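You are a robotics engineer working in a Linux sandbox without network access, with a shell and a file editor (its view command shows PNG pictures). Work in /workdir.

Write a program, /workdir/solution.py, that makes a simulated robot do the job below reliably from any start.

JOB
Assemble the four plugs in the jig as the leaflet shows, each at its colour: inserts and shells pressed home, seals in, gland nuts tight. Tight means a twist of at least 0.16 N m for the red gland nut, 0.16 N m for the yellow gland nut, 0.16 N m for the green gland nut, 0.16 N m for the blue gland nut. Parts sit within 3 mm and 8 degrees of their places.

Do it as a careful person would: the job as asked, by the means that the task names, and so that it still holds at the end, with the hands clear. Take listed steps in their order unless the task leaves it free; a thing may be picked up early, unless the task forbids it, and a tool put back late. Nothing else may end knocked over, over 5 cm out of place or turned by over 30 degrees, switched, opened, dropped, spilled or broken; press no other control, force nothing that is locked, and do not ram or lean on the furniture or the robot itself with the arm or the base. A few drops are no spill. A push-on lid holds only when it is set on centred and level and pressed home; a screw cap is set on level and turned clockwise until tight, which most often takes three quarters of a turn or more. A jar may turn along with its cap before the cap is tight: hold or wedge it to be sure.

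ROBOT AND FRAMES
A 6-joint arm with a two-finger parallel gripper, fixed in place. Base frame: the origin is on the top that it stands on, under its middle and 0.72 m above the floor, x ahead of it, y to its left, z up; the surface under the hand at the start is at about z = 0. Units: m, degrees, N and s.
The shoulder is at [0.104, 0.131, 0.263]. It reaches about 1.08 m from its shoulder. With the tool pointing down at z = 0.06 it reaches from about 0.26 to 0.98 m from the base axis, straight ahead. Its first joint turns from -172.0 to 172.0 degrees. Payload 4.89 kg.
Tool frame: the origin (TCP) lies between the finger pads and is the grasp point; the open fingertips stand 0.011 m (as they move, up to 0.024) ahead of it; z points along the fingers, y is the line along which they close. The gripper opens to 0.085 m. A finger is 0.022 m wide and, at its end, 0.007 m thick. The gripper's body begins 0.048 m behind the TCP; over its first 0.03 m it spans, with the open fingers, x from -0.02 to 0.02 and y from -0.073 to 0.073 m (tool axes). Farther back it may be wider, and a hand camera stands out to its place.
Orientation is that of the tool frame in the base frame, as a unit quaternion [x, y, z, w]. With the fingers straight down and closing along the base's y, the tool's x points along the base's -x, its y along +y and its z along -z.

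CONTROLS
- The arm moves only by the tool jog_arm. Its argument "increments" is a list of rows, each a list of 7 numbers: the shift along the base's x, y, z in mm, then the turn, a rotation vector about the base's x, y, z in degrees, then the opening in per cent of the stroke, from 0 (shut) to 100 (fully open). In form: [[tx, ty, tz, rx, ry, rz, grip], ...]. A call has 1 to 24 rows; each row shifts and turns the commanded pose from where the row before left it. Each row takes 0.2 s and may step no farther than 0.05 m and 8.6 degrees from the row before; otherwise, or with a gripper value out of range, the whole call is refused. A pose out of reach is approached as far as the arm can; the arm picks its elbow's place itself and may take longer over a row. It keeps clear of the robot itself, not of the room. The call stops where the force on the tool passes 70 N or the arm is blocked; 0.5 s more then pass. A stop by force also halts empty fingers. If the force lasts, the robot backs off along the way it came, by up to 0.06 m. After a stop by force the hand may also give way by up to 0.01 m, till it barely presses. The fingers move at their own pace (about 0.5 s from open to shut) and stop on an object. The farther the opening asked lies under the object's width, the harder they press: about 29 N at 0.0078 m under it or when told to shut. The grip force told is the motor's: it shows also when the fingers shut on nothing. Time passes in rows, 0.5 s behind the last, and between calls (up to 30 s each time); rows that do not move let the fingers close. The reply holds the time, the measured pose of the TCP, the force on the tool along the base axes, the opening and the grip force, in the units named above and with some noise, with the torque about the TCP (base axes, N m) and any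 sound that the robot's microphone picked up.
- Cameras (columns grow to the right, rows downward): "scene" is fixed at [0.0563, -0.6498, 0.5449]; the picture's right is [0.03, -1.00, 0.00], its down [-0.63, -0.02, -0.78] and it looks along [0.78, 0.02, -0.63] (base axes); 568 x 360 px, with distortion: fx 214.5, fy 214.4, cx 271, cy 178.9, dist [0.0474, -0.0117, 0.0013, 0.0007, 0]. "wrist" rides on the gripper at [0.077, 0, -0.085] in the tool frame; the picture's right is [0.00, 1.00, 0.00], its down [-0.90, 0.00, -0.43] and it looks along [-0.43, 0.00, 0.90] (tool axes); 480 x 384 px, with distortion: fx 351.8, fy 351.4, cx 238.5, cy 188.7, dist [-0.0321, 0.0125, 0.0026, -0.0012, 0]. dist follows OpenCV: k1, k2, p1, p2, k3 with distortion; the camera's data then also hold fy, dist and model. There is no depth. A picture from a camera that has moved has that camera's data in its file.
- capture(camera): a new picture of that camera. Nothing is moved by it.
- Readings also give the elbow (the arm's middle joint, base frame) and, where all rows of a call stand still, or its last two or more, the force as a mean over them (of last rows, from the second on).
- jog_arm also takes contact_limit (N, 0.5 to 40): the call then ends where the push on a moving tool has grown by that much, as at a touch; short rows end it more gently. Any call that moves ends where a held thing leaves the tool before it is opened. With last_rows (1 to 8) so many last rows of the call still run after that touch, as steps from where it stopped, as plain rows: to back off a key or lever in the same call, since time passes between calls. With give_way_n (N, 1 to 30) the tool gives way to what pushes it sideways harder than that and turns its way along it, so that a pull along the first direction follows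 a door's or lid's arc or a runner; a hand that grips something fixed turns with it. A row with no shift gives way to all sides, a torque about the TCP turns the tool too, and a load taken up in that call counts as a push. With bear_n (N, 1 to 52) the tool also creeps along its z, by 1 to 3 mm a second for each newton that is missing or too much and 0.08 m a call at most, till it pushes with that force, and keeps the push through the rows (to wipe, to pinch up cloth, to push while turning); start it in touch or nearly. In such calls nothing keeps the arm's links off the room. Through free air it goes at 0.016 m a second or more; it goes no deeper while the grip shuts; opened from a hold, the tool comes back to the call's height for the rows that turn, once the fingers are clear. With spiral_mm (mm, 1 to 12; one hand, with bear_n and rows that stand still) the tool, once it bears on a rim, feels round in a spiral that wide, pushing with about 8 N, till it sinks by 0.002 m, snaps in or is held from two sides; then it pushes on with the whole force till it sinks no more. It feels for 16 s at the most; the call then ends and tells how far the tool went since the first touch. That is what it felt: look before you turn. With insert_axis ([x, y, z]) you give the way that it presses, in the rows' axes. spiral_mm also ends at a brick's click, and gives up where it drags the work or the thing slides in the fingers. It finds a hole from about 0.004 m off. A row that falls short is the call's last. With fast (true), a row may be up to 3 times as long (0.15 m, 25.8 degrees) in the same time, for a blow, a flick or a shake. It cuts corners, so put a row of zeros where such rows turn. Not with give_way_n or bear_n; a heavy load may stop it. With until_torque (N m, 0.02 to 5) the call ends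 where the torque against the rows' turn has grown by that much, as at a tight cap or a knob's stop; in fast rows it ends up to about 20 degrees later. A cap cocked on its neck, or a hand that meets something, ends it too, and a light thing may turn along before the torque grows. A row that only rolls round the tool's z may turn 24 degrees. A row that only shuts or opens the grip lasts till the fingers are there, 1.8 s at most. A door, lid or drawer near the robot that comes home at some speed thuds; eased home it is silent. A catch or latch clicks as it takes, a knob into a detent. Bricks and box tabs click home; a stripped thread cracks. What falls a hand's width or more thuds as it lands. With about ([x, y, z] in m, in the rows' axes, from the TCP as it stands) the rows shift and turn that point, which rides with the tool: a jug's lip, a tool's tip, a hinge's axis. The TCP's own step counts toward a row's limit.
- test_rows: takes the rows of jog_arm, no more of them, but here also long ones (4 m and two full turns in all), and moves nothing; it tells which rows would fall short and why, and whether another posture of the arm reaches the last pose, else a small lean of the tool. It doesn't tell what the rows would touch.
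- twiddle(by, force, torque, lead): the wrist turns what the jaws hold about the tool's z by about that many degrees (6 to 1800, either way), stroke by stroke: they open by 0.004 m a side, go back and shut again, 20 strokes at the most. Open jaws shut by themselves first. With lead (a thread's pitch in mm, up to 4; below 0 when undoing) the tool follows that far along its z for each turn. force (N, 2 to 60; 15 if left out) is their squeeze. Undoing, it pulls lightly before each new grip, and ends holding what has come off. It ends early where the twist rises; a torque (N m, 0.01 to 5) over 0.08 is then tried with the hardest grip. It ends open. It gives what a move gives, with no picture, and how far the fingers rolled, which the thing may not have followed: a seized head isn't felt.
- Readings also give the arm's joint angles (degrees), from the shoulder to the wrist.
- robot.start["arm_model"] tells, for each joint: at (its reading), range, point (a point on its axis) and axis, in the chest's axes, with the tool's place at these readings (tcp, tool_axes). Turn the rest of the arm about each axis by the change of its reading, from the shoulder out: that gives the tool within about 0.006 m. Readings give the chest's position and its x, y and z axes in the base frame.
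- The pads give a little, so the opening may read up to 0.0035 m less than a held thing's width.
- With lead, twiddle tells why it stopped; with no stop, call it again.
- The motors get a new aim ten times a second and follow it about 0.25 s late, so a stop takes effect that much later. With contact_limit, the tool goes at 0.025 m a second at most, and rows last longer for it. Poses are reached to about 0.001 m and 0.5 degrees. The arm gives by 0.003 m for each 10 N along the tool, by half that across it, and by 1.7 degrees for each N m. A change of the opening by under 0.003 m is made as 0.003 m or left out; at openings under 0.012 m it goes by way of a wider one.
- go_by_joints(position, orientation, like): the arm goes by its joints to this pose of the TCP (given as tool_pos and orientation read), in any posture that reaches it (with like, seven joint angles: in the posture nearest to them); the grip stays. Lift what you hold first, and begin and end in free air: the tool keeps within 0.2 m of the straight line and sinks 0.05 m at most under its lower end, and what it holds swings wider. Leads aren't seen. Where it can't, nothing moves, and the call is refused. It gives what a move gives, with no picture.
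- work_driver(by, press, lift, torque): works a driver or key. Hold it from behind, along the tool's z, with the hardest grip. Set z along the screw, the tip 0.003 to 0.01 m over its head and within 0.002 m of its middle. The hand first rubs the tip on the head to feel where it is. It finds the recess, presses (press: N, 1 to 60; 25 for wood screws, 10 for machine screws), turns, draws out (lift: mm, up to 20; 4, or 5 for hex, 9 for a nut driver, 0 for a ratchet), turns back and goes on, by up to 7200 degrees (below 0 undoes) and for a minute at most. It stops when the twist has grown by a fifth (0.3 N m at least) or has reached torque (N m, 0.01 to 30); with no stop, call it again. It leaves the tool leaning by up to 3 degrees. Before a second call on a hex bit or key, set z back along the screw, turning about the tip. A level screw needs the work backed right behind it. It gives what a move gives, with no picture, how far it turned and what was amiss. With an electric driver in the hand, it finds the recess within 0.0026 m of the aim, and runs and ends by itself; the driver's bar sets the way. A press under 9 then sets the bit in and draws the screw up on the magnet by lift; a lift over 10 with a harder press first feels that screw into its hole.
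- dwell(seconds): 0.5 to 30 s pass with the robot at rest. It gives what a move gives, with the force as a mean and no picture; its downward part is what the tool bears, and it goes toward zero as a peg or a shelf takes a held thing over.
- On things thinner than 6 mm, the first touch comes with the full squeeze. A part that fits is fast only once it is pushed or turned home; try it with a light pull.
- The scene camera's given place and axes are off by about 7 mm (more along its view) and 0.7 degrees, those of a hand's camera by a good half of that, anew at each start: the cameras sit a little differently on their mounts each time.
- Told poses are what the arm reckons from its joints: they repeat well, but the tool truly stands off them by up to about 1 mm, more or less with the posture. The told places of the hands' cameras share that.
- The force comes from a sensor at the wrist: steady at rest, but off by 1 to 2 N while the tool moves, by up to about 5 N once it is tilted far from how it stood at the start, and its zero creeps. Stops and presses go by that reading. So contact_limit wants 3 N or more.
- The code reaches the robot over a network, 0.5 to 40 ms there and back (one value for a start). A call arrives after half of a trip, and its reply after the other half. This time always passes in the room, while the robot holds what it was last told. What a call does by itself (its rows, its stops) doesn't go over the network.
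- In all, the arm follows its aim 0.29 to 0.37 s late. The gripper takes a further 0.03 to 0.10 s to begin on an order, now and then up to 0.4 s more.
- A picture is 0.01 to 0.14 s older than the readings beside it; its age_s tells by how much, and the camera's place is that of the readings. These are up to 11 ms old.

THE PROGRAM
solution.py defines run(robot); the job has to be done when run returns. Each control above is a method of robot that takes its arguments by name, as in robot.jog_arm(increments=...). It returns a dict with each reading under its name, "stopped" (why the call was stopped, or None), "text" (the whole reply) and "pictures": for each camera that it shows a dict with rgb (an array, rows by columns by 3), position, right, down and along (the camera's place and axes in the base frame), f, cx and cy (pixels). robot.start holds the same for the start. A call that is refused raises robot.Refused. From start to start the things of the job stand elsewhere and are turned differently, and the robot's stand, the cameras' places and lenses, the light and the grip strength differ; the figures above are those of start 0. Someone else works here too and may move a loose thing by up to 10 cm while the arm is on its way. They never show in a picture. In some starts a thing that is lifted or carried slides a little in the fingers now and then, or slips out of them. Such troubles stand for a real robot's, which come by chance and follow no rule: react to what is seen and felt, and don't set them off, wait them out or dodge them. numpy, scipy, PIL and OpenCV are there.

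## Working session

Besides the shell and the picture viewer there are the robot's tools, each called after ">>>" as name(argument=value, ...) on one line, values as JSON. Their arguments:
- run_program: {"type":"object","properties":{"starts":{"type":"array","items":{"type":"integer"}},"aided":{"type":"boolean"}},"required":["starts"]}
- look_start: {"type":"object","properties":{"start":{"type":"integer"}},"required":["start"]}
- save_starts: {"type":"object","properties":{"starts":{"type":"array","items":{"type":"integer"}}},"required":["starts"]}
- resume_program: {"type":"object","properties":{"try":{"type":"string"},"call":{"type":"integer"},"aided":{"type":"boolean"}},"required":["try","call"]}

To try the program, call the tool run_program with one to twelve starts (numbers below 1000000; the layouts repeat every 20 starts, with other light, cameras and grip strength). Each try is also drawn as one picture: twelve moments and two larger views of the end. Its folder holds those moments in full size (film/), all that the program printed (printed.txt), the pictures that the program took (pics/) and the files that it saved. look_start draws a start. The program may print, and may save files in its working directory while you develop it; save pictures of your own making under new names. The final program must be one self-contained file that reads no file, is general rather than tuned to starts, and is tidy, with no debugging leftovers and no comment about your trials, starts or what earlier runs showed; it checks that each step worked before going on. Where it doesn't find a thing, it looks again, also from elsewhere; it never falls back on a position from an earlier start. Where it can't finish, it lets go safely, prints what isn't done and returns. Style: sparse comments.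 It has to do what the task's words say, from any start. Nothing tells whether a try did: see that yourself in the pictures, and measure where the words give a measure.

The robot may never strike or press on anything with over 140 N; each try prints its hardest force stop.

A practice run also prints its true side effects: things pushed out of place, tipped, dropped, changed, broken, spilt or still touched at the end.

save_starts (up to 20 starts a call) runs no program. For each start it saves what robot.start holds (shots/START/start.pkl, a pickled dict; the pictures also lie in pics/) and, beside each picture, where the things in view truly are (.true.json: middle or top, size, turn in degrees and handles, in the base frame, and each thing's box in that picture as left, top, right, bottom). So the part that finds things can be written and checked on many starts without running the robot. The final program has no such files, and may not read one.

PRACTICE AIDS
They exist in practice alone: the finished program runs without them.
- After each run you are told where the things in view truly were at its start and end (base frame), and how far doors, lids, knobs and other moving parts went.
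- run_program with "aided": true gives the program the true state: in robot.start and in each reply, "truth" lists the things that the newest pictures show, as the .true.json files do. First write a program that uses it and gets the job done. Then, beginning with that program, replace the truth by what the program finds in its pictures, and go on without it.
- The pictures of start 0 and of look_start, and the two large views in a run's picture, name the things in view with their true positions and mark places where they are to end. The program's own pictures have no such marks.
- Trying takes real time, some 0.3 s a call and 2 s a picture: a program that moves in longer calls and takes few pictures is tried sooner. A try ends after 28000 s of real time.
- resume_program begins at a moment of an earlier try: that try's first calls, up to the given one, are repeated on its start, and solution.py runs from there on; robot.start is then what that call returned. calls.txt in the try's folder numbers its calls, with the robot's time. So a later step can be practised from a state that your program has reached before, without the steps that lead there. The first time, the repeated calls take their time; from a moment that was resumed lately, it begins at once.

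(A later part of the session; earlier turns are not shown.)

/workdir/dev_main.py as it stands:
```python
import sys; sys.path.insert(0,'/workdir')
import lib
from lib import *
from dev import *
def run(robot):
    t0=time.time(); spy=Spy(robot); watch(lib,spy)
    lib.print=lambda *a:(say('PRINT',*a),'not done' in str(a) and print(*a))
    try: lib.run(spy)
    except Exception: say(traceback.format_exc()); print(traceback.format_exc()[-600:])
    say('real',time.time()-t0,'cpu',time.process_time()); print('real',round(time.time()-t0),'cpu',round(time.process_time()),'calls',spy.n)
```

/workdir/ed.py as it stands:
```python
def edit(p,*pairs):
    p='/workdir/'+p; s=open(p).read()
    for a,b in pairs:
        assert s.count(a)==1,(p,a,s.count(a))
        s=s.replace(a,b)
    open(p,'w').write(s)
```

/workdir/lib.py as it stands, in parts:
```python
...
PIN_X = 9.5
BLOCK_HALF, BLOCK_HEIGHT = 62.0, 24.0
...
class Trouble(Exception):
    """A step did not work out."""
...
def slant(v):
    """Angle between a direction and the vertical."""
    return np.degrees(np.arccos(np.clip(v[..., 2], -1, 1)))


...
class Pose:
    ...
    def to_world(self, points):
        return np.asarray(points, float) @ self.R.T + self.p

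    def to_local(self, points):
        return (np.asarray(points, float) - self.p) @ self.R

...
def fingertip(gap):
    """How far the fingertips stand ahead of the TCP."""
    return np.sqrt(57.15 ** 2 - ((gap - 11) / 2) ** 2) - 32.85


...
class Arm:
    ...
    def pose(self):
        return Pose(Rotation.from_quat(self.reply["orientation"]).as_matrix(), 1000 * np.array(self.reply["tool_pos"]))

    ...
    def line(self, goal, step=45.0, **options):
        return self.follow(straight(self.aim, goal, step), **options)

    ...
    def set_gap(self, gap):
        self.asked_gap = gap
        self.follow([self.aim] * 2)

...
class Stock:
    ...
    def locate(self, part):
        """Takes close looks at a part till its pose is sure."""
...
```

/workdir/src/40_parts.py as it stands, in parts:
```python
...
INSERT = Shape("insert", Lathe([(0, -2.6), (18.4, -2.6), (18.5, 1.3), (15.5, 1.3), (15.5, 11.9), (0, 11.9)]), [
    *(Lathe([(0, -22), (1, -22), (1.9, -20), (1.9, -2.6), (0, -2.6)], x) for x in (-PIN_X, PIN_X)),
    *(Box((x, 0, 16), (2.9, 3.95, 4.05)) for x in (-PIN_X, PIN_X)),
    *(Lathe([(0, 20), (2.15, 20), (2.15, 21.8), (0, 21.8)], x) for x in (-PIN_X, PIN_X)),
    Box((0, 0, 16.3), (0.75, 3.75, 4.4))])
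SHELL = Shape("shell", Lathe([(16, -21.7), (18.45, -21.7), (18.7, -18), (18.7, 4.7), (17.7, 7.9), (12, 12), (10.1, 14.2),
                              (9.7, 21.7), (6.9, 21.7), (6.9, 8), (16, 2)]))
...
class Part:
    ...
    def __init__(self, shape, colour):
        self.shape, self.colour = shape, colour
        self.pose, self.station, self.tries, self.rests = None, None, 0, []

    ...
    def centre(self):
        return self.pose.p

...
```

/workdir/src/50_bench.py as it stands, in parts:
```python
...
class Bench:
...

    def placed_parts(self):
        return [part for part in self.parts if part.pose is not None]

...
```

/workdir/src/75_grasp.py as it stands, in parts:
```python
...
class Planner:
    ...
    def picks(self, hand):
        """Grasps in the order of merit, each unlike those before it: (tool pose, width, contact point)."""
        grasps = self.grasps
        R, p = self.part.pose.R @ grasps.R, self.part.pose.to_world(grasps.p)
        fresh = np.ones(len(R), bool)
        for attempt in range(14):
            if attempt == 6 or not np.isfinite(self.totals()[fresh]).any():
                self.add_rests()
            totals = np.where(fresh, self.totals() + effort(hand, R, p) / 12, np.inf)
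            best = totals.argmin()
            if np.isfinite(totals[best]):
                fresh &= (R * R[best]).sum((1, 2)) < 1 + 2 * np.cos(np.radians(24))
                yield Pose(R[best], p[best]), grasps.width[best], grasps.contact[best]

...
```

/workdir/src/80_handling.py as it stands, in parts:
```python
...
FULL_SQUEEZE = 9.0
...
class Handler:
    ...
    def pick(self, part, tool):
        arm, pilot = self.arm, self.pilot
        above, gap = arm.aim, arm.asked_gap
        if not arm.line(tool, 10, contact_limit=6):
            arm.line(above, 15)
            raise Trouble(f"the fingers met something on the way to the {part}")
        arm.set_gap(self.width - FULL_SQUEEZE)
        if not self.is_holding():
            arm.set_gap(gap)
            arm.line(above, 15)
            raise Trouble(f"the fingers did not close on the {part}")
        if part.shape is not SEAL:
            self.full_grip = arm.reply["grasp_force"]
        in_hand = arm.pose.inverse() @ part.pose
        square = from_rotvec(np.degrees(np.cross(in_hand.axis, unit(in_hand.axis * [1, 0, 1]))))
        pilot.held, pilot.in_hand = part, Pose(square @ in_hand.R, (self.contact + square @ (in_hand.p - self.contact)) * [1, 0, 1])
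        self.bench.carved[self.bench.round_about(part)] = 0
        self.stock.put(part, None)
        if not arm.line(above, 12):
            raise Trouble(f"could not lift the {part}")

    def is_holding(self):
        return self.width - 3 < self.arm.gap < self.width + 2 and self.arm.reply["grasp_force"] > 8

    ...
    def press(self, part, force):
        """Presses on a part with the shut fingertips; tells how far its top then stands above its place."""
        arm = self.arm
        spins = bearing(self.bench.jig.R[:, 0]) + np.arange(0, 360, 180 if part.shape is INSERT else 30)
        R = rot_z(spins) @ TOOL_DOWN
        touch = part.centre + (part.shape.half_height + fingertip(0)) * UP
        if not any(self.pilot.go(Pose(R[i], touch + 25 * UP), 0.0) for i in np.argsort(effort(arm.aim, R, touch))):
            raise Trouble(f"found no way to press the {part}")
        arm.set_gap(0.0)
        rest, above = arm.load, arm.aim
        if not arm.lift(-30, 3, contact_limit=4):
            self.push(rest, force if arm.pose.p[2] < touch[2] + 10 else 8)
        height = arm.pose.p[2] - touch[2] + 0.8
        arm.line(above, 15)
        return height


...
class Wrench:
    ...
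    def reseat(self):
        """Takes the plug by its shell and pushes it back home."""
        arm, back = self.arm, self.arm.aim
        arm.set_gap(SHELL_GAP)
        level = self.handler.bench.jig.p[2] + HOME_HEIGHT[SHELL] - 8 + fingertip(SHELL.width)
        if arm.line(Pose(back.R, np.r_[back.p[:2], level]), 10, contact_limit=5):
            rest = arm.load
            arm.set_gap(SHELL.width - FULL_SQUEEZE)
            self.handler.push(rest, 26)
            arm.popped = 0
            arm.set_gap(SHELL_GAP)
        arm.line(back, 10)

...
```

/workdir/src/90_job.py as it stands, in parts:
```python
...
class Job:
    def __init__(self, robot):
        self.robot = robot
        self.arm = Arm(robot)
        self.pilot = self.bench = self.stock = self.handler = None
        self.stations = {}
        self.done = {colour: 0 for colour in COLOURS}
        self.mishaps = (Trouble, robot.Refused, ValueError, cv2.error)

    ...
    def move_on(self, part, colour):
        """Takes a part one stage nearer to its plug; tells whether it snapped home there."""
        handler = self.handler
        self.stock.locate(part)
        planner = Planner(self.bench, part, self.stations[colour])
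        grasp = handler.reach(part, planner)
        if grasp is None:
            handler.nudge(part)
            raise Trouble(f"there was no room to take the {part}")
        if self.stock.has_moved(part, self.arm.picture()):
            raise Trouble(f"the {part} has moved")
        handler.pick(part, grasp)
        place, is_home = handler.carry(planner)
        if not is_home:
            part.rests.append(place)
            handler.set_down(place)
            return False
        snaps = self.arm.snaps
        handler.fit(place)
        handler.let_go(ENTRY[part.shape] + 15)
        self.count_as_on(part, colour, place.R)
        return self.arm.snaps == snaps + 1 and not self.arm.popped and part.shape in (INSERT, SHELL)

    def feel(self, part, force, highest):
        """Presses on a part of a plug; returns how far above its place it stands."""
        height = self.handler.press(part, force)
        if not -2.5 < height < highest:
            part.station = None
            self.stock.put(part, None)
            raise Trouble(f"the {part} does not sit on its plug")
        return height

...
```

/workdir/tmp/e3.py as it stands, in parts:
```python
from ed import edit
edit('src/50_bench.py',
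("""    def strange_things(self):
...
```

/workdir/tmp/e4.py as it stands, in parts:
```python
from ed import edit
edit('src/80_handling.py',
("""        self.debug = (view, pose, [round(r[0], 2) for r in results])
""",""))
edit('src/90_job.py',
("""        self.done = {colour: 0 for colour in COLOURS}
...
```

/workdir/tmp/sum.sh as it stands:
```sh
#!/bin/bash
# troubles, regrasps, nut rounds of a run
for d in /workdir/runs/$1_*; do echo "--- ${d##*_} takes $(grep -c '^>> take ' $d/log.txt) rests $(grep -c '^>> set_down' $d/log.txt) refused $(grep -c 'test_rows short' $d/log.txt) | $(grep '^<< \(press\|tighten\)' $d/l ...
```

```bash
cd /workdir; tmp/sum.sh 029; cat ed.py; cat tmp/rs.py | head -30
```

```text
--- start20 takes 1 rests 2 refused 0 | p0.42 p0.32 p0.42 p0.22 t0.29 p0.32 t0.31 p-0.08 t0.30 p0.02 t0.00 p6.92 t0.29 p-0.28 

--- start21 takes 2 rests 9 refused 0 | p1.02 p0.82 p1.42 p1.32 t0.30 p0.62 t0.30 p0.92 t0.28 p0.42 t0.31 p1.02 
 1 the seal has moved.; 1 the seal is not where it was.;
--- start22 takes 2 rests 4 refused 0 | p0.19 p0.29 p0.59 p0.29 t0.29 p0.09 t0.35 p0.09 t0.31 p-0.41 t0.37 p-0.21 
 1 could not lift the blue gland nut.;
--- start25 takes 1 rests 4 refused 0 | p0.23 p0.43 p0.23 p0.43 t0.40 p0.33 t0.41 p0.33 t0.32 p0.23 t0.32 p-0.27 

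--- start27 takes 1 rests 4 refused 0 | p0.72 p0.42 p0.62 p0.72 p0.72 t0.25 p-0.18 t0.32 p0.22 t0.30 p0.52 t0.32 p0.42 
 1 the green gland nut has moved.;
--- start28 takes 4 rests 3 refused 0 | p0.22 p0.42 p0.02 t0.28 p0.12 t0.28 p0.12 t0.28 p-0.48 
 1 the green insert slipped out.; 7 the fingers met something on the way to the green insert.; 1 the held thing left the tool; the commanded pose is now the; 1 the red shell has moved.; 1 the red shell is not where it was.; 1 PRINT green plug: not done: insert, shell, seal, gland nut;
--- start29 takes 1 rests 6 refused 0 | p0.71 p0.91 p0.81 p0.91 t0.29 p0.21 t0.33 p0.31 t0.32 p0.21 t0.33 p0.01 

--- start33 takes 2 rests 2 refused 3 | p-0.22 p-0.02 p-0.12 p-0.02 t0.28 p-0.92 t0.30 p-0.12 t0.29 p-0.52 t0.32 p-0.52 
 1 the green gland nut has moved.; 1 the green gland nut is not where it was.;
--- start36 takes 2 rests 6 refused 0 | p0.73 p0.83 p0.73 p0.83 t0.33 p0.13 t0.31 p0.23 t0.40 p0.93 t0.30 p1.03 
 1 the held thing left the tool; the commanded pose is now the;
--- start37 takes 1 rests 4 refused 0 | p0.41 p0.51 p0.41 p0.41 t0.29 p-0.09 t0.36 p0.21 t0.33 p-0.29 t0.29 p-0.39 

def edit(p,*pairs):
    p='/workdir/'+p; s=open(p).read()
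    for a,b in pairs:
        assert s.count(a)==1,(p,a,s.count(a))
        s=s.replace(a,b)
    open(p,'w').write(s)
import re,glob,sys
for f in sorted(glob.glob(f'/workdir/runs/{sys.argv[1]}_*/log.txt')):
    L=open(f).read().split('\n'); out=[]
    for i,l in enumerate(L):
        if l.startswith('>> reseat'):
            s=[]; j=i+1
            while j<len(L) and not(L[j].startswith('>> ') and not L[j].startswith('>> push')) and j<i+20:
                m=re.search(r'F \[(.*?)\].*gap ([\d.]+) ([\d.]+)',L[j])
                if m:
                    h=re.search('heard: ([a-z, ]*)',L[j])
                    if float(m[2])<40 and float(m[2])>35 or h: s.append(f"{eval(m[1])[2]:.0f}"+(f"({h[1].strip()})" if h else ''))
                    if float(m[2])<30: break
                j+=1
            out.append(' '.join(s))
    print(f.split('/')[-2],' | '.join(out))
```

```bash
cd /workdir; cat > tmp/e1.py <<'EOF'
from ed import edit
edit('src/40_parts.py',
("self.pose, self.station, self.tries, self.rests = None, None, 0, []",
 "self.pose, self.station, self.tries = None, None, 0\n        self.rests, self.failed_grasps = [], []"))
edit('src/75_grasp.py',
("""        fresh = np.ones(len(R), bool)
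        for attempt""",
"""        fresh = np.ones(len(R), bool)
        for failed in self.part.failed_grasps:
            fresh &= (np.abs(R[:, :, 1] @ failed.R[:, 1]) < 0.98) | (R[:, :, 2] @ failed.axis < 0.9) | (np.linalg.norm(p - failed.p, axis=1) > 12)
        for attempt"""))
edit('src/80_handling.py',
("""        if not arm.line(tool, 10, contact_limit=6):
            arm.line(above, 15)
            raise Trouble(f"the fingers met something on the way to the {part}")
        arm.set_gap(self.width - FULL_SQUEEZE)
        if not self.is_holding():
            arm.set_gap(gap)
            arm.line(above, 15)
            raise Trouble(f"the fingers did not close on the {part}")
""",
"""        arrived = arm.line(tool, 10, contact_limit=6) or np.linalg.norm(arm.pose.p - tool.p) < 2
        if arrived:
            arm.set_gap(self.width - FULL_SQUEEZE)
        if not (arrived and self.is_holding()):
            part.failed_grasps.append(tool)
            arm.set_gap(gap)
            arm.line(above, 15)
            raise Trouble(f"the fingers did not close on the {part}" if arrived else f"the fingers met something on the way to the {part}")
"""),
('''        """Takes the plug by its shell and pushes it back home."""''','''        """Takes the plug by its shell's shoulder and pushes it back home."""'''),
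("HOME_HEIGHT[SHELL] - 8 + fingertip(SHELL.width)","HOME_HEIGHT[SHELL] + 7.5 + fingertip(SHELL.width)"),
("height = arm.pose.p[2] - touch[2] + 0.8","height = arm.pose.p[2] - touch[2]"),
)
edit('src/90_job.py',
("""        self.stations = {}
""","""        self.stations, self.levels = {}, [-0.4]
"""),
('''        """Presses on a part of a plug; returns how far above its place it stands."""
        height = self.handler.press(part, force)
        if not -2.5 < height < highest:
''','''        """Presses on a part of a plug; returns how far above its place it stands, going by the parts that were felt to be home."""
        level = self.handler.press(part, force)
        height = level - np.median(self.levels)
        if abs(height) < 1.5:
            self.levels.append(level)
        if not -2.2 < height < highest:
'''),
("""        self.stock.locate(part)
        planner""","""        self.stock.locate(part)
        if self.bench.is_wedged(part):
            raise Trouble(f"the {part} is wedged in the block")
        planner"""),
)
edit('src/50_bench.py',
("""    def placed_parts(self):""",'''    def is_wedged(self, part):
        """Whether an insert's pins clamp the wall between one of the block's slots and its edge."""
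        if part.shape is not INSERT or not self.block or slant(part.pose.axis) > 12 or part.centre[2] > BLOCK_HEIGHT + 9:
            return False
        beyond = np.abs(self.block.to_local(part.pose.to_world([[-PIN_X, 0, 0], [PIN_X, 0, 0]]))[:, :2]).max(1) - BLOCK_HALF
        return beyond.min() < -11 and beyond.max() > -4

    def placed_parts(self):'''))
EOF
PYTHONPATH=. python3 tmp/e1.py && ./build.sh && cp dev_main.py solution.py && python3 -c "import lib"
```

```text
(no output)
```

>>> run_program(starts=[43,44,46,50,51,54,55,58,59,28,20,32], aided=true)

```text
start 43: the program ran to its end; ended at 1085 s after 912 calls; force stops 0; side effects: none; picture: runs/032_start43/film.png
truly, at the start (base frame, m): cord seal middle [0.325, -0.77, 0.009], turned -156.0 degrees; cord seal middle [0.373, -0.79, 0.009], turned 169.0 degrees; cord seal middle [0.366, -0.828, 0.009], turned 92.0 degrees; cord seal middle [0.322, -0.943, 0.009], turned -98.0 degrees; red pin insert middle [0.293, -0.263, 0.027], turned -91.0 degrees; red plug shell middle [0.269, -0.775, 0.022], turned -168.0 degrees; red gland nut middle [0.415, -0.3, 0.011], turned 146.0 degrees; yellow pin insert middle [0.265, -0.179, 0.022], turned -106.0 degrees; yellow plug shell middle [0.249, -0.861, 0.022], turned 142.0 degrees; yellow gland nut middle [0.363, -0.416, 0.011], turned -117.0 degrees; green pin insert middle [0.282, -0.362, 0.026], turned -179.0 degrees; green plug shell middle [0.139, -0.754, 0.022], turned 42.0 degrees; green gland nut middle [0.352, -0.294, 0.011], turned -2.0 degrees; blue pin insert middle [0.225, -0.328, 0.027], turned -91.0 degrees; blue plug shell middle [0.351, -0.671, 0.022], turned 22.0 degrees; blue gland nut middle [0.464, -0.232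, 0.011], turned 116.0 degrees
truly, at the end (base frame, m): cord seal middle [0.26, -0.607, 0.075], turned 43.0 degrees; cord seal middle [0.26, -0.681, 0.075], turned -125.0 degrees; red plug shell middle [0.26, -0.459, 0.053], turned -123.0 degrees; red gland nut middle [0.26, -0.459, 0.077], turned 128.0 degrees; yellow pin insert middle [0.26, -0.533, 0.029], turned -90.0 degrees; yellow plug shell middle [0.26, -0.533, 0.052], turned 111.0 degrees; yellow gland nut middle [0.26, -0.533, 0.077], turned -178.0 degrees; green pin insert middle [0.26, -0.607, 0.029], turned 91.0 degrees; green plug shell middle [0.26, -0.607, 0.052], turned 107.0 degrees; green gland nut middle [0.26, -0.607, 0.077], turned 11.0 degrees; blue plug shell middle [0.26, -0.681, 0.052], turned 37.0 degrees; blue gland nut middle [0.26, -0.681, 0.076], turned 16.0 degrees; plug leaflet middle [0.554, -0.537, 0.133], turned -91.0 degrees; slotted block middle [0.259, -0.295, 0.012], turned -91.0 degrees
real 1155 cpu 117 calls 912

start 44: the program ran to its end; ended at 1127 s after 916 calls; force stops 0; side effects: none; picture: runs/032_start44/film.png
truly, at the start (base frame, m): cord seal middle [0.41, -0.36, 0.009], turned -46.0 degrees; cord seal middle [0.153, -0.275, 0.009], turned 39.0 degrees; cord seal middle [0.28, -0.351, 0.009], turned -109.0 degrees; cord seal middle [0.177, -0.402, 0.009], turned -94.0 degrees; red pin insert middle [0.694, -0.296, 0.027], turned 160.0 degrees; red plug shell middle [0.222, -0.063, 0.022], turned -178.0 degrees; red gland nut middle [0.639, -0.395, 0.011], turned 170.0 degrees; yellow pin insert middle [0.787, -0.301, 0.022], turned -85.0 degrees; yellow plug shell middle [0.101, -0.292, 0.022], turned 170.0 degrees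; yellow gland nut middle [0.585, -0.372, 0.011], turned -65.0 degrees; green pin insert middle [0.632, -0.273, 0.027], turned 160.0 degrees; green plug shell middle [0.339, -0.186, 0.022], turned 117.0 degrees; green gland nut middle [0.735, -0.425, 0.011], turned -53.0 degrees; blue pin insert middle [0.655, -0.211, 0.027], turned 160.0 degrees; blue plug shell middle [0.227, -0.343, 0.022], turned 16.0 degrees; blue gland nut middle [0.803, -0.41, 0.011], turned -55.0 degrees
truly, at the end (base frame, m): cord seal middle [0.392, -0.26, 0.075], turned 98.0 degrees; cord seal middle [0.466, -0.26, 0.075], turned 153.0 degrees; cord seal middle [0.319, -0.26, 0.076], turned -51.0 degrees; red pin insert middle [0.541, -0.26, 0.029], turned 179.0 degrees; red plug shell middle [0.541, -0.26, 0.052], turned -148.0 degrees; red gland nut middle [0.541, -0.26, 0.077], turned 168.0 degrees; yellow pin insert middle [0.467, -0.26, 0.029], turned -1.0 degrees; yellow plug shell middle [0.466, -0.26, 0.052], turned -137.0 degrees; yellow gland nut middle [0.466, -0.26, 0.076], turned 149.0 degrees; green pin insert middle [0.393, -0.26, 0.029], turned 179.0 degrees; green plug shell middle [0.393, -0.26, 0.052], turned 116.0 degrees; green gland nut middle [0.393, -0.26, 0.077], turned -146.0 degrees; blue plug shell middle [0.319, -0.26, 0.053], turned 46.0 degrees; blue gland nut middle [0.319, -0.26, 0.077], turned -166.0 degrees; plug leaflet middle [0.389, -0.56, 0.133], turned -176.0 degrees; slotted block middle [0.674, -0.253, 0.012], turned 160.0 degrees
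real 1190 cpu 127 calls 916

start 46: the program ran to its end; ended at 998 s after 862 calls; force stops 0; side effects: none; picture: runs/032_start46/film.png
truly, at the start (base frame, m): cord seal middle [0.412, -0.746, 0.009], turned -70.0 degrees; cord seal middle [0.419, -0.695, 0.009], turned -71.0 degrees; cord seal middle [0.375, -0.858, 0.009], turned 97.0 degrees; cord seal middle [0.365, -0.813, 0.009], turned 167.0 degrees; red pin insert middle [0.25, -0.278, 0.027], turned -95.0 degrees; red plug shell middle [0.221, -0.89, 0.022], turned 126.0 degrees; red gland nut middle [0.49, -0.401, 0.011], turned -100.0 degrees; yellow pin insert middle [0.373, -0.222, 0.022], turned -142.0 degrees; yellow plug shell middle [0.373, -0.943, 0.022], turned 87.0 degrees; yellow gland nut middle [0.32, -0.367, 0.011], turned -29.0 degrees; green pin insert middle [0.263, -0.377, 0.026], turned -172.0 degrees; green plug shell middle [0.117, -0.658, 0.022], turned 149.0 degrees; green gland nut middle [0.419, -0.372, 0.011], turned -101.0 degrees; blue pin insert middle [0.178, -0.338, 0.027], turned -95.0 degrees; blue plug shell middle [0.305, -0.763, 0.022], turned 145.0 degrees; blue gland nut middle [0.599, -0.241, 0.011], turned -128.0 degrees
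truly, at the end (base frame, m): cord seal middle [0.26, -0.533, 0.076], turned -101.0 degrees; cord seal middle [0.26, -0.681, 0.075], turned 62.0 degrees; cord seal middle [0.26, -0.607, 0.075], turned -165.0 degrees; red plug shell middle [0.26, -0.459, 0.052], turned 96.0 degrees; red gland nut middle [0.26, -0.459, 0.077], turned 168.0 degrees; yellow pin insert middle [0.26, -0.533, 0.029], turned -90.0 degrees; yellow plug shell middle [0.26, -0.533, 0.053], turned 163.0 degrees; yellow gland nut middle [0.26, -0.533, 0.077], turned -85.0 degrees; green pin insert middle [0.26, -0.607, 0.029], turned -91.0 degrees; green plug shell middle [0.26, -0.607, 0.052], turned 149.0 degrees; green gland nut middle [0.26, -0.607, 0.077], turned -116.0 degrees; blue plug shell middle [0.26, -0.681, 0.052], turned 130.0 degrees; blue gland nut middle [0.26, -0.681, 0.077], turned -110.0 degrees; plug leaflet middle [0.565, -0.675, 0.133], turned -85.0 degrees; slotted block middle [0.214, -0.307, 0.012], turned -95.0 degrees
real 1037 cpu 100 calls 862

start 50: the program ran to its end; ended at 994 s after 855 calls; force stops 0; side effects: none; picture: runs/032_start50/film.png
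truly, at the start (base frame, m): cord seal middle [0.424, -0.662, 0.009], turned -86.0 degrees; cord seal middle [0.298, -0.819, 0.009], turned -60.0 degrees; cord seal middle [0.427, -0.834, 0.009], turned -153.0 degrees; cord seal middle [0.343, -0.839, 0.009], turned 162.0 degrees; red pin insert middle [0.256, -0.294, 0.027], turned -84.0 degrees; red plug shell middle [0.229, -0.84, 0.022], turned -58.0 degrees; red gland nut middle [0.373, -0.356, 0.011], turned -110.0 degrees; yellow pin insert middle [0.327, -0.203, 0.022], turned -51.0 degrees; yellow plug shell middle [0.265, -0.913, 0.022], turned -82.0 degrees; yellow gland nut middle [0.382, -0.408, 0.011], turned -68.0 degrees; green pin insert middle [0.262, -0.359, 0.027], turned -84.0 degrees; green plug shell middle [0.149, -0.633, 0.022], turned -68.0 degrees; green gland nut middle [0.488, -0.286, 0.011], turned 149.0 degrees; blue pin insert middle [0.196, -0.366, 0.027], turned -84.0 degrees; blue plug shell middle [0.355, -0.767, 0.022], turned -3.0 degrees; blue gland nut middle [0.425, -0.312, 0.011], turned -137.0 degrees
truly, at the end (base frame, m): cord seal middle [0.26, -0.681, 0.075], turned 175.0 degrees; cord seal middle [0.26, -0.606, 0.075], turned 118.0 degrees; red plug shell middle [0.26, -0.459, 0.053], turned 9.0 degrees; red gland nut middle [0.26, -0.459, 0.077], turned -143.0 degrees; yellow pin insert middle [0.26, -0.533, 0.029], turned -89.0 degrees; yellow plug shell middle [0.26, -0.533, 0.053], turned -51.0 degrees; yellow gland nut middle [0.26, -0.533, 0.077], turned -116.0 degrees; green plug shell middle [0.26, -0.607, 0.052], turned -53.0 degrees; green gland nut middle [0.26, -0.607, 0.077], turned 104.0 degrees; blue plug shell middle [0.26, -0.681, 0.052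], turned 26.0 degrees; blue gland nut middle [0.26, -0.681, 0.077], turned -136.0 degrees; plug leaflet middle [0.558, -0.58, 0.133], turned -88.0 degrees; slotted block middle [0.226, -0.33, 0.012], turned -84.0 degrees
real 1032 cpu 103 calls 855

start 51: the program ran to its end; ended at 1242 s after 1070 calls; force stops 0; side effects: none; picture: runs/032_start51/film.png
truly, at the start (base frame, m): cord seal middle [0.423, -0.305, 0.009], turned 7.0 degrees; cord seal middle [0.286, -0.372, 0.009], turned 5.0 degrees; cord seal middle [0.206, -0.379, 0.009], turned -86.0 degrees; cord seal middle [0.201, -0.463, 0.009], turned -8.0 degrees; red pin insert middle [0.785, -0.311, 0.018], turned -172.0 degrees; red plug shell middle [0.162, -0.146, 0.022], turned -84.0 degrees; red gland nut middle [0.841, -0.42, 0.011], turned -33.0 degrees; yellow pin insert middle [0.88, -0.143, 0.022], turned -101.0 degrees; yellow plug shell middle [0.166, -0.281, 0.022], turned -82.0 degrees; yellow gland nut middle [0.719, -0.292, 0.011], turned -146.0 degrees; green pin insert middle [0.626, -0.297, 0.022], turned -152.0 degrees; green plug shell middle [0.368, -0.11, 0.022], turned -48.0 degrees; green gland nut middle [0.677, -0.352, 0.011], turned 97.0 degrees; blue pin insert middle [0.678, -0.136, 0.027], turned -170.0 degrees; blue plug shell middle [0.274, -0.23, 0.022], turned -89.0 degrees; blue gland nut middle [0.868, -0.288, 0.011], turned -60.0 degrees
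truly, at the end (base frame, m): cord seal middle [0.443, -0.209, 0.075], turned -87.0 degrees; cord seal middle [0.37, -0.21, 0.075], turned 38.0 degrees; red pin insert middle [0.591, -0.21, 0.029], turned 180.0 degrees; red plug shell middle [0.591, -0.21, 0.052], turned -148.0 degrees; red gland nut middle [0.591, -0.21, 0.076], turned -23.0 degrees; yellow pin insert middle [0.517, -0.21, 0.029], turned -180.0 degrees; yellow plug shell middle [0.517, -0.21, 0.052], turned 22.0 degrees; yellow gland nut middle [0.517, -0.21, 0.077], turned 163.0 degrees; green pin insert middle [0.443, -0.21, 0.029], turned 180.0 degrees; green plug shell middle [0.443, -0.209, 0.052], turned -45.0 degrees; green gland nut middle [0.443, -0.209, 0.076], turned 16.0 degrees; blue pin insert middle [0.369, -0.21, 0.029], turned -179.0 degrees; blue plug shell middle [0.369, -0.21, 0.052], turned -149.0 degrees; blue gland nut middle [0.369, -0.21, 0.077], turned -132.0 degrees; plug leaflet middle [0.481, -0.515, 0.133], turned 175.0 degrees; slotted block middle [0.717, -0.162, 0.012], turned -170.0 degrees
truly, parts that move: brown mailer left back ear turns from 90 (shut) to 0 (open) degrees: 0 at the start, 0 to 0 on the way, 0 at the end
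real 1328 cpu 156 calls 1070

start 54: the program ran to its end; ended at 1035 s after 902 calls; force stops 0; side effects: none; picture: runs/032_start54/film.png
truly, at the start (base frame, m): cord seal middle [0.341, -0.711, 0.009], turned -125.0 degrees; cord seal middle [0.423, -0.739, 0.009], turned -5.0 degrees; cord seal middle [0.497, -0.849, 0.009], turned 120.0 degrees; cord seal middle [0.438, -0.922, 0.009], turned 26.0 degrees; red pin insert middle [0.336, -0.277, 0.022], turned 117.0 degrees; red plug shell middle [0.268, -0.963, 0.022], turned -20.0 degrees; red gland nut middle [0.422, -0.27, 0.011], turned 162.0 degrees; yellow pin insert middle [0.188, -0.284, 0.027], turned -95.0 degrees; yellow plug shell middle [0.432, -0.833, 0.022], turned 94.0 degrees; yellow gland nut middle [0.36, -0.42, 0.011], turned -42.0 degrees; green pin insert middle [0.248, -0.356, 0.027], turned -95.0 degrees; green plug shell middle [0.15, -0.697, 0.022], turned -97.0 degrees; green gland nut middle [0.418, -0.411, 0.011], turned -4.0 degrees; blue pin insert middle [0.182, -0.35, 0.027], turned -95.0 degrees; blue plug shell middle [0.225, -0.815, 0.022], turned -64.0 degrees; blue gland nut middle [0.457, -0.217, 0.011], turned -79.0 degrees
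truly, at the end (base frame, m): cord seal middle [0.261, -0.533, 0.075], turned -54.0 degrees; cord seal middle [0.26, -0.607, 0.076], turned 56.0 degrees; cord seal middle [0.261, -0.681, 0.076], turned 23.0 degrees; red plug shell middle [0.26, -0.459, 0.052], turned -35.0 degrees; red gland nut middle [0.26, -0.459, 0.077], turned 83.0 degrees; yellow pin insert middle [0.26, -0.533, 0.029], turned -90.0 degrees; yellow plug shell middle [0.26, -0.533, 0.052], turned 74.0 degrees; yellow gland nut middle [0.26, -0.533, 0.077], turned -108.0 degrees; green plug shell middle [0.26, -0.607, 0.053], turned -83.0 degrees; green gland nut middle [0.26, -0.607, 0.077], turned -94.0 degrees; blue pin insert middle [0.26, -0.681, 0.029], turned -90.0 degrees; blue plug shell middle [0.26, -0.681, 0.053], turned -80.0 degrees; blue gland nut middle [0.26, -0.681, 0.077], turned -58.0 degrees; plug leaflet middle [0.562, -0.555, 0.133], turned -92.0 degrees; slotted block middle [0.218, -0.32, 0.012], turned -95.0 degrees
real 1089 cpu 114 calls 902

start 55: the program ran to its end; ended at 1427 s after 1100 calls; force stops 0; side effects: none; picture: runs/032_start55/film.png
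truly, at the start (base frame, m): cord seal middle [0.8, -0.259, 0.009], turned 69.0 degrees; cord seal middle [0.849, -0.462, 0.009], turned -179.0 degrees; cord seal middle [0.916, -0.508, 0.009], turned -174.0 degrees; cord seal middle [1.008, -0.424, 0.009], turned -172.0 degrees; red pin insert middle [0.515, 0.028, 0.022], turned 25.0 degrees; red plug shell middle [0.896, -0.581, 0.022], turned 79.0 degrees; red gland nut middle [0.578, 0.003, 0.011], turned -171.0 degrees; yellow pin insert middle [0.341, -0.184, 0.027], turned -101.0 degrees; yellow plug shell middle [0.79, -0.519, 0.022], turned -66.0 degrees; yellow gland nut middle [0.573, -0.112, 0.011], turned -18.0 degrees; green pin insert middle [0.456, -0.127, 0.027], turned -14.0 degrees; green plug shell middle [0.589, -0.454, 0.022], turned -137.0 degrees; green gland nut middle [0.719, -0.02, 0.011], turned 109.0 degrees; blue pin insert middle [0.502, -0.227, 0.019], turned -27.0 degrees; blue plug shell middle [0.826, -0.416, 0.022], turned -121.0 degrees; blue gland nut middle [0.498, -0.048, 0.011], turned 74.0 degrees
truly, at the end (base frame, m): cord seal middle [0.632, -0.264, 0.076], turned -149.0 degrees; cord seal middle [0.684, -0.316, 0.076], turned -136.0 degrees; cord seal middle [0.736, -0.368, 0.075], turned -84.0 degrees; red plug shell middle [0.579, -0.211, 0.052], turned 124.0 degrees; red gland nut middle [0.579, -0.211, 0.077], turned 173.0 degrees; yellow pin insert middle [0.631, -0.264, 0.029], turned -45.0 degrees; yellow plug shell middle [0.631, -0.264, 0.053], turned -113.0 degrees; yellow gland nut middle [0.631, -0.264, 0.077], turned -60.0 degrees; green plug shell middle [0.684, -0.316, 0.053], turned -108.0 degrees; green gland nut middle [0.684, -0.316, 0.077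], turned 39.0 degrees; blue plug shell middle [0.736, -0.368, 0.052], turned -115.0 degrees; blue gland nut middle [0.736, -0.368, 0.077], turned -20.0 degrees; plug leaflet middle [0.96, -0.175, 0.133], turned -45.0 degrees; slotted block middle [0.417, -0.151, 0.012], turned -13.0 degrees
real 1408 cpu 150 calls 1100

start 58: the program ran to its end; ended at 1157 s after 916 calls; force stops 0; side effects: none; picture: runs/032_start58/film.png
truly, at the start (base frame, m): cord seal middle [0.433, -0.773, 0.009], turned 42.0 degrees; cord seal middle [0.334, -0.818, 0.009], turned -143.0 degrees; red pin insert middle [0.309, -0.205, 0.027], turned -104.0 degrees; red plug shell middle [0.264, -0.91, 0.022], turned -103.0 degrees; red gland nut middle [0.5, -0.221, 0.011], turned -162.0 degrees; yellow pin insert middle [0.245, -0.189, 0.027], turned -104.0 degrees; yellow plug shell middle [0.249, -0.773, 0.022], turned -47.0 degrees; yellow gland nut middle [0.416, -0.313, 0.011], turned -90.0 degrees; green pin insert middle [0.293, -0.269, 0.027], turned -104.0 degrees; green plug shell middle [0.198, -0.664, 0.022], turned -59.0 degrees; green gland nut middle [0.414, -0.261, 0.011], turned 43.0 degrees; blue pin insert middle [0.161, -0.331, 0.019], turned 163.0 degrees; blue plug shell middle [0.406, -0.661, 0.022], turned -29.0 degrees; blue gland nut middle [0.402, -0.09, 0.011], turned 174.0 degrees; plug leaflet middle [0.554, -0.481, 0.133], turned -90.0 degrees; slotted block middle [0.269, -0.229, 0.012], turned -104.0 degrees
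truly, at the end (base frame, m): cord seal middle [0.26, -0.507, 0.076], turned 8.0 degrees; cord seal middle [0.26, -0.581, 0.076], turned 167.0 degrees; green pin insert middle [0.26, -0.507, 0.029], turned -90.0 degrees; green plug shell middle [0.26, -0.507, 0.053], turned -59.0 degrees; green gland nut middle [0.26, -0.507, 0.077], turned -62.0 degrees; blue plug shell middle [0.26, -0.581, 0.053], turned -90.0 degrees; blue gland nut middle [0.26, -0.581, 0.077], turned 175.0 degrees; plug leaflet middle [0.554, -0.481, 0.133], turned -90.0 degrees
truly, parts that move: brown mailer left inner wall turns from 90 (shut) to 0 (open) degrees: 0 at the start, 0 to 0 on the way, 0 at the end
real 1160 cpu 124 calls 916

start 59: the program ran to its end; ended at 1151 s after 954 calls; force stops 0; side effects: none; picture: runs/032_start59/film.png
truly, at the start (base frame, m): cord seal middle [0.347, -0.68, 0.009], turned 35.0 degrees; cord seal middle [0.403, -0.662, 0.009], turned 40.0 degrees; cord seal middle [0.46, -0.887, 0.009], turned -142.0 degrees; cord seal middle [0.243, -0.904, 0.009], turned -155.0 degrees; red pin insert middle [0.176, -0.286, 0.022], turned -6.0 degrees; red plug shell middle [0.196, -0.977, 0.022], turned -45.0 degrees; red gland nut middle [0.494, -0.289, 0.011], turned -51.0 degrees; yellow pin insert middle [0.248, -0.264, 0.027], turned -88.0 degrees; yellow plug shell middle [0.387, -0.875, 0.022], turned -91.0 degrees; yellow gland nut middle [0.4, -0.425, 0.011], turned 60.0 degrees; green pin insert middle [0.316, -0.328, 0.027], turned -88.0 degrees; green plug shell middle [0.248, -0.791, 0.022], turned 128.0 degrees; green gland nut middle [0.324, -0.409, 0.011], turned -79.0 degrees; blue pin insert middle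 [0.249, -0.391, 0.022], turned 120.0 degrees; blue plug shell middle [0.374, -0.802, 0.022], turned -32.0 degrees; blue gland nut middle [0.387, -0.206, 0.011], turned -117.0 degrees
truly, at the end (base frame, m): cord seal middle [0.261, -0.681, 0.076], turned 169.0 degrees; cord seal middle [0.26, -0.607, 0.076], turned 172.0 degrees; red plug shell middle [0.26, -0.459, 0.052], turned -91.0 degrees; red gland nut middle [0.26, -0.459, 0.076], turned 116.0 degrees; yellow pin insert middle [0.26, -0.533, 0.029], turned -90.0 degrees; yellow plug shell middle [0.26, -0.533, 0.052], turned -61.0 degrees; yellow gland nut middle [0.26, -0.533, 0.077], turned -14.0 degrees; green plug shell middle [0.26, -0.607, 0.053], turned 112.0 degrees; green gland nut middle [0.26, -0.607, 0.077], turned -151.0 degrees; blue plug shell middle [0.26, -0.681, 0.053], turned -17.0 degrees; blue gland nut middle [0.26, -0.681, 0.077], turned -175.0 degrees; plug leaflet middle [0.557, -0.56, 0.133], turned -91.0 degrees; slotted block middle [0.282, -0.296, 0.012], turned -88.0 degrees
truly, parts that move: brown mailer left inner wall turns from 90 (shut) to 0 (open) degrees: 0 at the start, 0 to 0 on the way, 0 at the end
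real 1188 cpu 132 calls 954

start 28: the program ran to its end; ended at 1164 s after 988 calls; force stops 0; side effects: none; picture: runs/032_start28/film.png
truly, at the start (base frame, m): cord seal middle [0.416, -0.618, 0.009], turned 123.0 degrees; cord seal middle [0.332, -0.773, 0.009], turned -38.0 degrees; cord seal middle [0.485, -0.828, 0.009], turned -137.0 degrees; cord seal middle [0.48, -0.886, 0.009], turned -145.0 degrees; red pin insert middle [0.141, -0.248, 0.019], turned 41.0 degrees; red plug shell middle [0.103, -0.712, 0.022], turned -140.0 degrees; red gland nut middle [0.441, -0.274, 0.011], turned -86.0 degrees; yellow pin insert middle [0.133, -0.353, 0.027], turned -59.0 degrees; yellow plug shell middle [0.322, -0.845, 0.022], turned -95.0 degrees; yellow gland nut middle [0.411, -0.401, 0.011], turned -82.0 degrees; green pin insert middle [0.343, -0.381, 0.022], turned 36.0 degrees; green plug shell middle [0.227, -0.8, 0.022], turned -28.0 degrees; green gland nut middle [0.407, -0.339, 0.011], turned -110.0 degrees; blue pin insert middle [0.167, -0.41, 0.027], turned -59.0 degrees; blue plug shell middle [0.378, -0.684, 0.022], turned -11.0 degrees; blue gland nut middle [0.447, -0.178, 0.011], turned 154.0 degrees
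truly, at the end (base frame, m): cord seal middle [0.26, -0.681, 0.076], turned 138.0 degrees; cord seal middle [0.26, -0.607, 0.076], turned -123.0 degrees; green pin insert middle [0.26, -0.607, 0.029], turned 89.0 degrees; green plug shell middle [0.26, -0.607, 0.053], turned 32.0 degrees; green gland nut middle [0.26, -0.607, 0.077], turned -123.0 degrees; blue plug shell middle [0.26, -0.681, 0.053], turned -28.0 degrees; blue gland nut middle [0.26, -0.681, 0.077], turned 172.0 degrees; plug leaflet middle [0.559, -0.562, 0.133], turned -90.0 degrees; slotted block middle [0.179, -0.364, 0.012], turned -59.0 degrees
real 1217 cpu 147 calls 988

start 20: the program ran to its end; ended at 1007 s after 868 calls; force stops 0; side effects: none; picture: runs/032_start20/film.png
truly, at the start (base frame, m): cord seal middle [0.838, -0.253, 0.009], turned -131.0 degrees; cord seal middle [0.917, -0.316, 0.009], turned 80.0 degrees; cord seal middle [0.83, -0.384, 0.009], turned 130.0 degrees; cord seal middle [0.869, -0.375, 0.009], turned -60.0 degrees; red pin insert middle [0.418, -0.058, 0.022], turned -82.0 degrees; red plug shell middle [0.803, -0.563, 0.022], turned 108.0 degrees; red gland nut middle [0.494, 0.03, 0.011], turned 43.0 degrees; yellow pin insert middle [0.409, -0.248, 0.027], turned -7.0 degrees; yellow plug shell middle [0.975, -0.437, 0.022], turned -49.0 degrees; yellow gland nut middle [0.637, -0.04, 0.011], turned -178.0 degrees; green pin insert middle [0.483, -0.19, 0.027], turned -7.0 degrees; green plug shell middle [0.695, -0.454, 0.022], turned 45.0 degrees; green gland nut middle [0.539, -0.106, 0.011], turned 154.0 degrees; blue pin insert middle [0.475, -0.256, 0.027], turned -7.0 degrees; blue plug shell middle [0.826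, -0.306, 0.022], turned -145.0 degrees; blue gland nut middle [0.6, 0.09, 0.011], turned -105.0 degrees
truly, at the end (base frame, m): cord seal middle [0.736, -0.368, 0.075], turned 46.0 degrees; cord seal middle [0.632, -0.265, 0.075], turned 95.0 degrees; cord seal middle [0.684, -0.316, 0.076], turned -47.0 degrees; red plug shell middle [0.579, -0.211, 0.052], turned 123.0 degrees; red gland nut middle [0.579, -0.211, 0.077], turned 28.0 degrees; yellow pin insert middle [0.631, -0.264, 0.029], turned -45.0 degrees; yellow plug shell middle [0.631, -0.264, 0.052], turned -94.0 degrees; yellow gland nut middle [0.631, -0.264, 0.076], turned 109.0 degrees; green plug shell middle [0.684, -0.316, 0.053], turned 45.0 degrees; green gland nut middle [0.684, -0.316, 0.077], turned 126.0 degrees; blue plug shell middle [0.736, -0.368, 0.052], turned -164.0 degrees; blue gland nut middle [0.736, -0.368, 0.077], turned -87.0 degrees; plug leaflet middle [0.872, -0.077, 0.133], turned -44.0 degrees; slotted block middle [0.446, -0.219, 0.012], turned -7.0 degrees
real 1104 cpu 124 calls 868

start 32: the program ran to its end; ended at 907 s after 776 calls; force stops 0; side effects: none; picture: runs/032_start32/film.png
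truly, at the start (base frame, m): cord seal middle [0.311, -0.774, 0.009], turned -173.0 degrees; cord seal middle [0.385, -0.721, 0.009], turned -152.0 degrees; cord seal middle [0.422, -0.782, 0.009], turned -56.0 degrees; cord seal middle [0.292, -0.982, 0.009], turned 34.0 degrees; red pin insert middle [0.274, -0.223, 0.027], turned -89.0 degrees; red plug shell middle [0.16, -0.811, 0.022], turned -54.0 degrees; red gland nut middle [0.318, -0.357, 0.011], turned -61.0 degrees; yellow pin insert middle [0.208, -0.202, 0.028], turned 94.0 degrees; yellow plug shell middle [0.254, -0.93, 0.022], turned -116.0 degrees; yellow gland nut middle [0.405, -0.425, 0.011], turned -88.0 degrees; green pin insert middle [0.274, -0.289, 0.027], turned -89.0 degrees; green plug shell middle [0.163, -0.714, 0.022], turned -36.0 degrees; green gland nut middle [0.416, -0.338, 0.011], turned -100.0 degrees; blue pin insert middle [0.229, -0.37, 0.022], turned 47.0 degrees; blue plug shell middle [0.335, -0.825, 0.022], turned -85.0 degrees; blue gland nut middle [0.508, -0.293, 0.011], turned 88.0 degrees
truly, at the end (base frame, m): cord seal middle [0.26, -0.607, 0.075], turned -159.0 degrees; cord seal middle [0.261, -0.681, 0.075], turned -43.0 degrees; red plug shell middle [0.26, -0.459, 0.052], turned -95.0 degrees; red gland nut middle [0.26, -0.459, 0.076], turned -137.0 degrees; yellow pin insert middle [0.208, -0.202, 0.028], turned 93.0 degrees; yellow plug shell middle [0.254, -0.93, 0.022], turned -116.0 degrees; green pin insert middle [0.26, -0.607, 0.029], turned -90.0 degrees; green plug shell middle [0.26, -0.607, 0.052], turned -9.0 degrees; green gland nut middle [0.26, -0.607, 0.077], turned 152.0 degrees; blue plug shell middle [0.26, -0.681, 0.052],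 turned -71.0 degrees; blue gland nut middle [0.26, -0.681, 0.077], turned 61.0 degrees; plug leaflet middle [0.557, -0.553, 0.133], turned -92.0 degrees
yellow plug: not done: insert, shell, seal, gland nut
real 1023 cpu 126 calls 776
```

```bash
cd /workdir; tmp/sum.sh 032; python3 tmp/rs.py 032; grep -l '!!! EXC' runs/032_*/log.txt; cat tmp/moved.py | head -30; ls runs/032_start43 | head -20
```

```text
--- start20 takes 1 rests 2 refused 0 | p-0.53 p-0.33 p-0.53 p-0.33 t0.30 p-0.83 t0.31 p-1.03 t0.30 p-0.53 t0.35 p-1.03 

--- start28 takes 2 rests 3 refused 0 | p-0.51 p-0.51 p-0.91 p-0.61 t0.29 p-0.91 t0.42 p-0.61 t0.30 p-0.61 t0.28 p-0.81 t0.29 p-0.91 
 1 the fingers did not close on the seal.;
--- start32 takes 1 rests 1 refused 0 | p-0.82 p-0.82 p-0.72 t0.33 p-1.52 t0.31 p-1.22 t0.34 p-1.52 
 8 the yellow insert is wedged in the block.; 1 PRINT yellow plug: not done: insert, shell, seal, gland nut;
--- start43 takes 2 rests 1 refused 0 | p-1.24 p-1.44 p-1.44 p-1.24 t0.30 p-1.54 t0.34 p-1.74 t0.30 p-1.84 t0.35 p-2.24 
 1 the held thing left the tool; the commanded pose is now the;
--- start44 takes 1 rests 3 refused 0 | p-0.47 p-0.47 p-0.27 p-0.37 t0.34 p-0.97 t0.28 p-1.07 t0.33 p-0.87 t0.34 p-0.57 

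--- start46 takes 1 rests 1 refused 0 | p-0.07 p-0.07 p-0.37 p-0.27 t0.29 p-0.57 t0.32 p-0.47 t0.35 p-0.77 t0.34 p-0.97 

--- start50 takes 1 rests 1 refused 0 | p0.16 p-0.04 p0.26 p0.16 t0.29 p0.06 t0.32 p-0.04 t0.31 p-0.54 t0.36 p-0.54 

--- start51 takes 1 rests 5 refused 0 | p-0.42 p-0.22 p-0.22 p-0.42 t0.38 p-1.22 t0.38 p-0.92 t0.36 p-1.02 t0.32 p-0.32 

--- start54 takes 1 rests 3 refused 0 | p-0.36 p-0.46 p-0.46 p-0.56 t0.36 p-0.86 t0.35 p-1.06 t0.39 p-0.76 t0.29 p-0.56 

--- start55 takes 1 rests 5 refused 0 | p-1.34 p-1.24 p-1.34 p-1.54 t0.31 p-1.84 t0.33 p-1.54 t0.31 p-1.84 t0.31 p-1.64 t0.00 p5.26 t0.00 p5.36 t0.28 p-2.04 

--- start58 takes 1 rests 4 refused 0 | p-0.74 p-0.64 p-0.84 p-0.94 t0.31 p-1.04 t0.28 p-0.74 t0.38 p-0.94 t0.34 p-0.94 

--- start59 takes 1 rests 5 refused 0 | p-0.42 p-0.52 p-0.82 p-0.72 t0.30 p-1.22 t0.31 p-1.22 t0.33 p-0.82 t0.32 p-0.82 

032_start20 -0(snap)
032_start28 
032_start32  | 1(snap) | 0(snap) | -0(pop, snap)
032_start43 2(snap) | 
032_start44 0(snap) | 0(snap) | 0(snap)
032_start46  | 22(snap) | 19(snap) 1
032_start50 -0(snap) | 17(snap)
032_start51 -0(snap) | -0(snap) | -0(snap) |  | -1(snap, snap) | 
032_start54 
032_start55  |  | 
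032_start58 
032_start59  | 0(snap)
import sys,glob; sys.path.insert(0,'/workdir')
from off import shots
import numpy as np
# things other than the parts that moved during a try
for d in sorted(sum((glob.glob(f'/workdir/runs/{r}_*') for r in sys.argv[1:]),[])):
    seen={}
    for s in shots(d):
        for t in s['truth'] or []:
            if not any(k in t['name'] for k in('seal','insert','shell','nut')):
                c=np.array(t['centre'])*1000; L=seen.setdefault(t['name'],[])
                if not L or np.linalg.norm(L[-1][1]-c)>2.5: L.append((s['n'],c))
    for k,L in seen.items():
        if len(L)>1: print(d[14:],k,[(n,c.round().tolist()) for n,c in L][:4])
calls.txt
film
film.png
hold_0062.jpg
hold_0066.jpg
hold_0093.jpg
hold_0097.jpg
hold_0130.jpg
hold_0134.jpg
hold_0138.jpg
hold_0174.jpg
hold_0178.jpg
hold_0205.jpg
hold_0209.jpg
hold_0236.jpg
hold_0240.jpg
hold_0268.jpg
hold_0331.jpg
hold_0335.jpg
hold_0367.jpg
```

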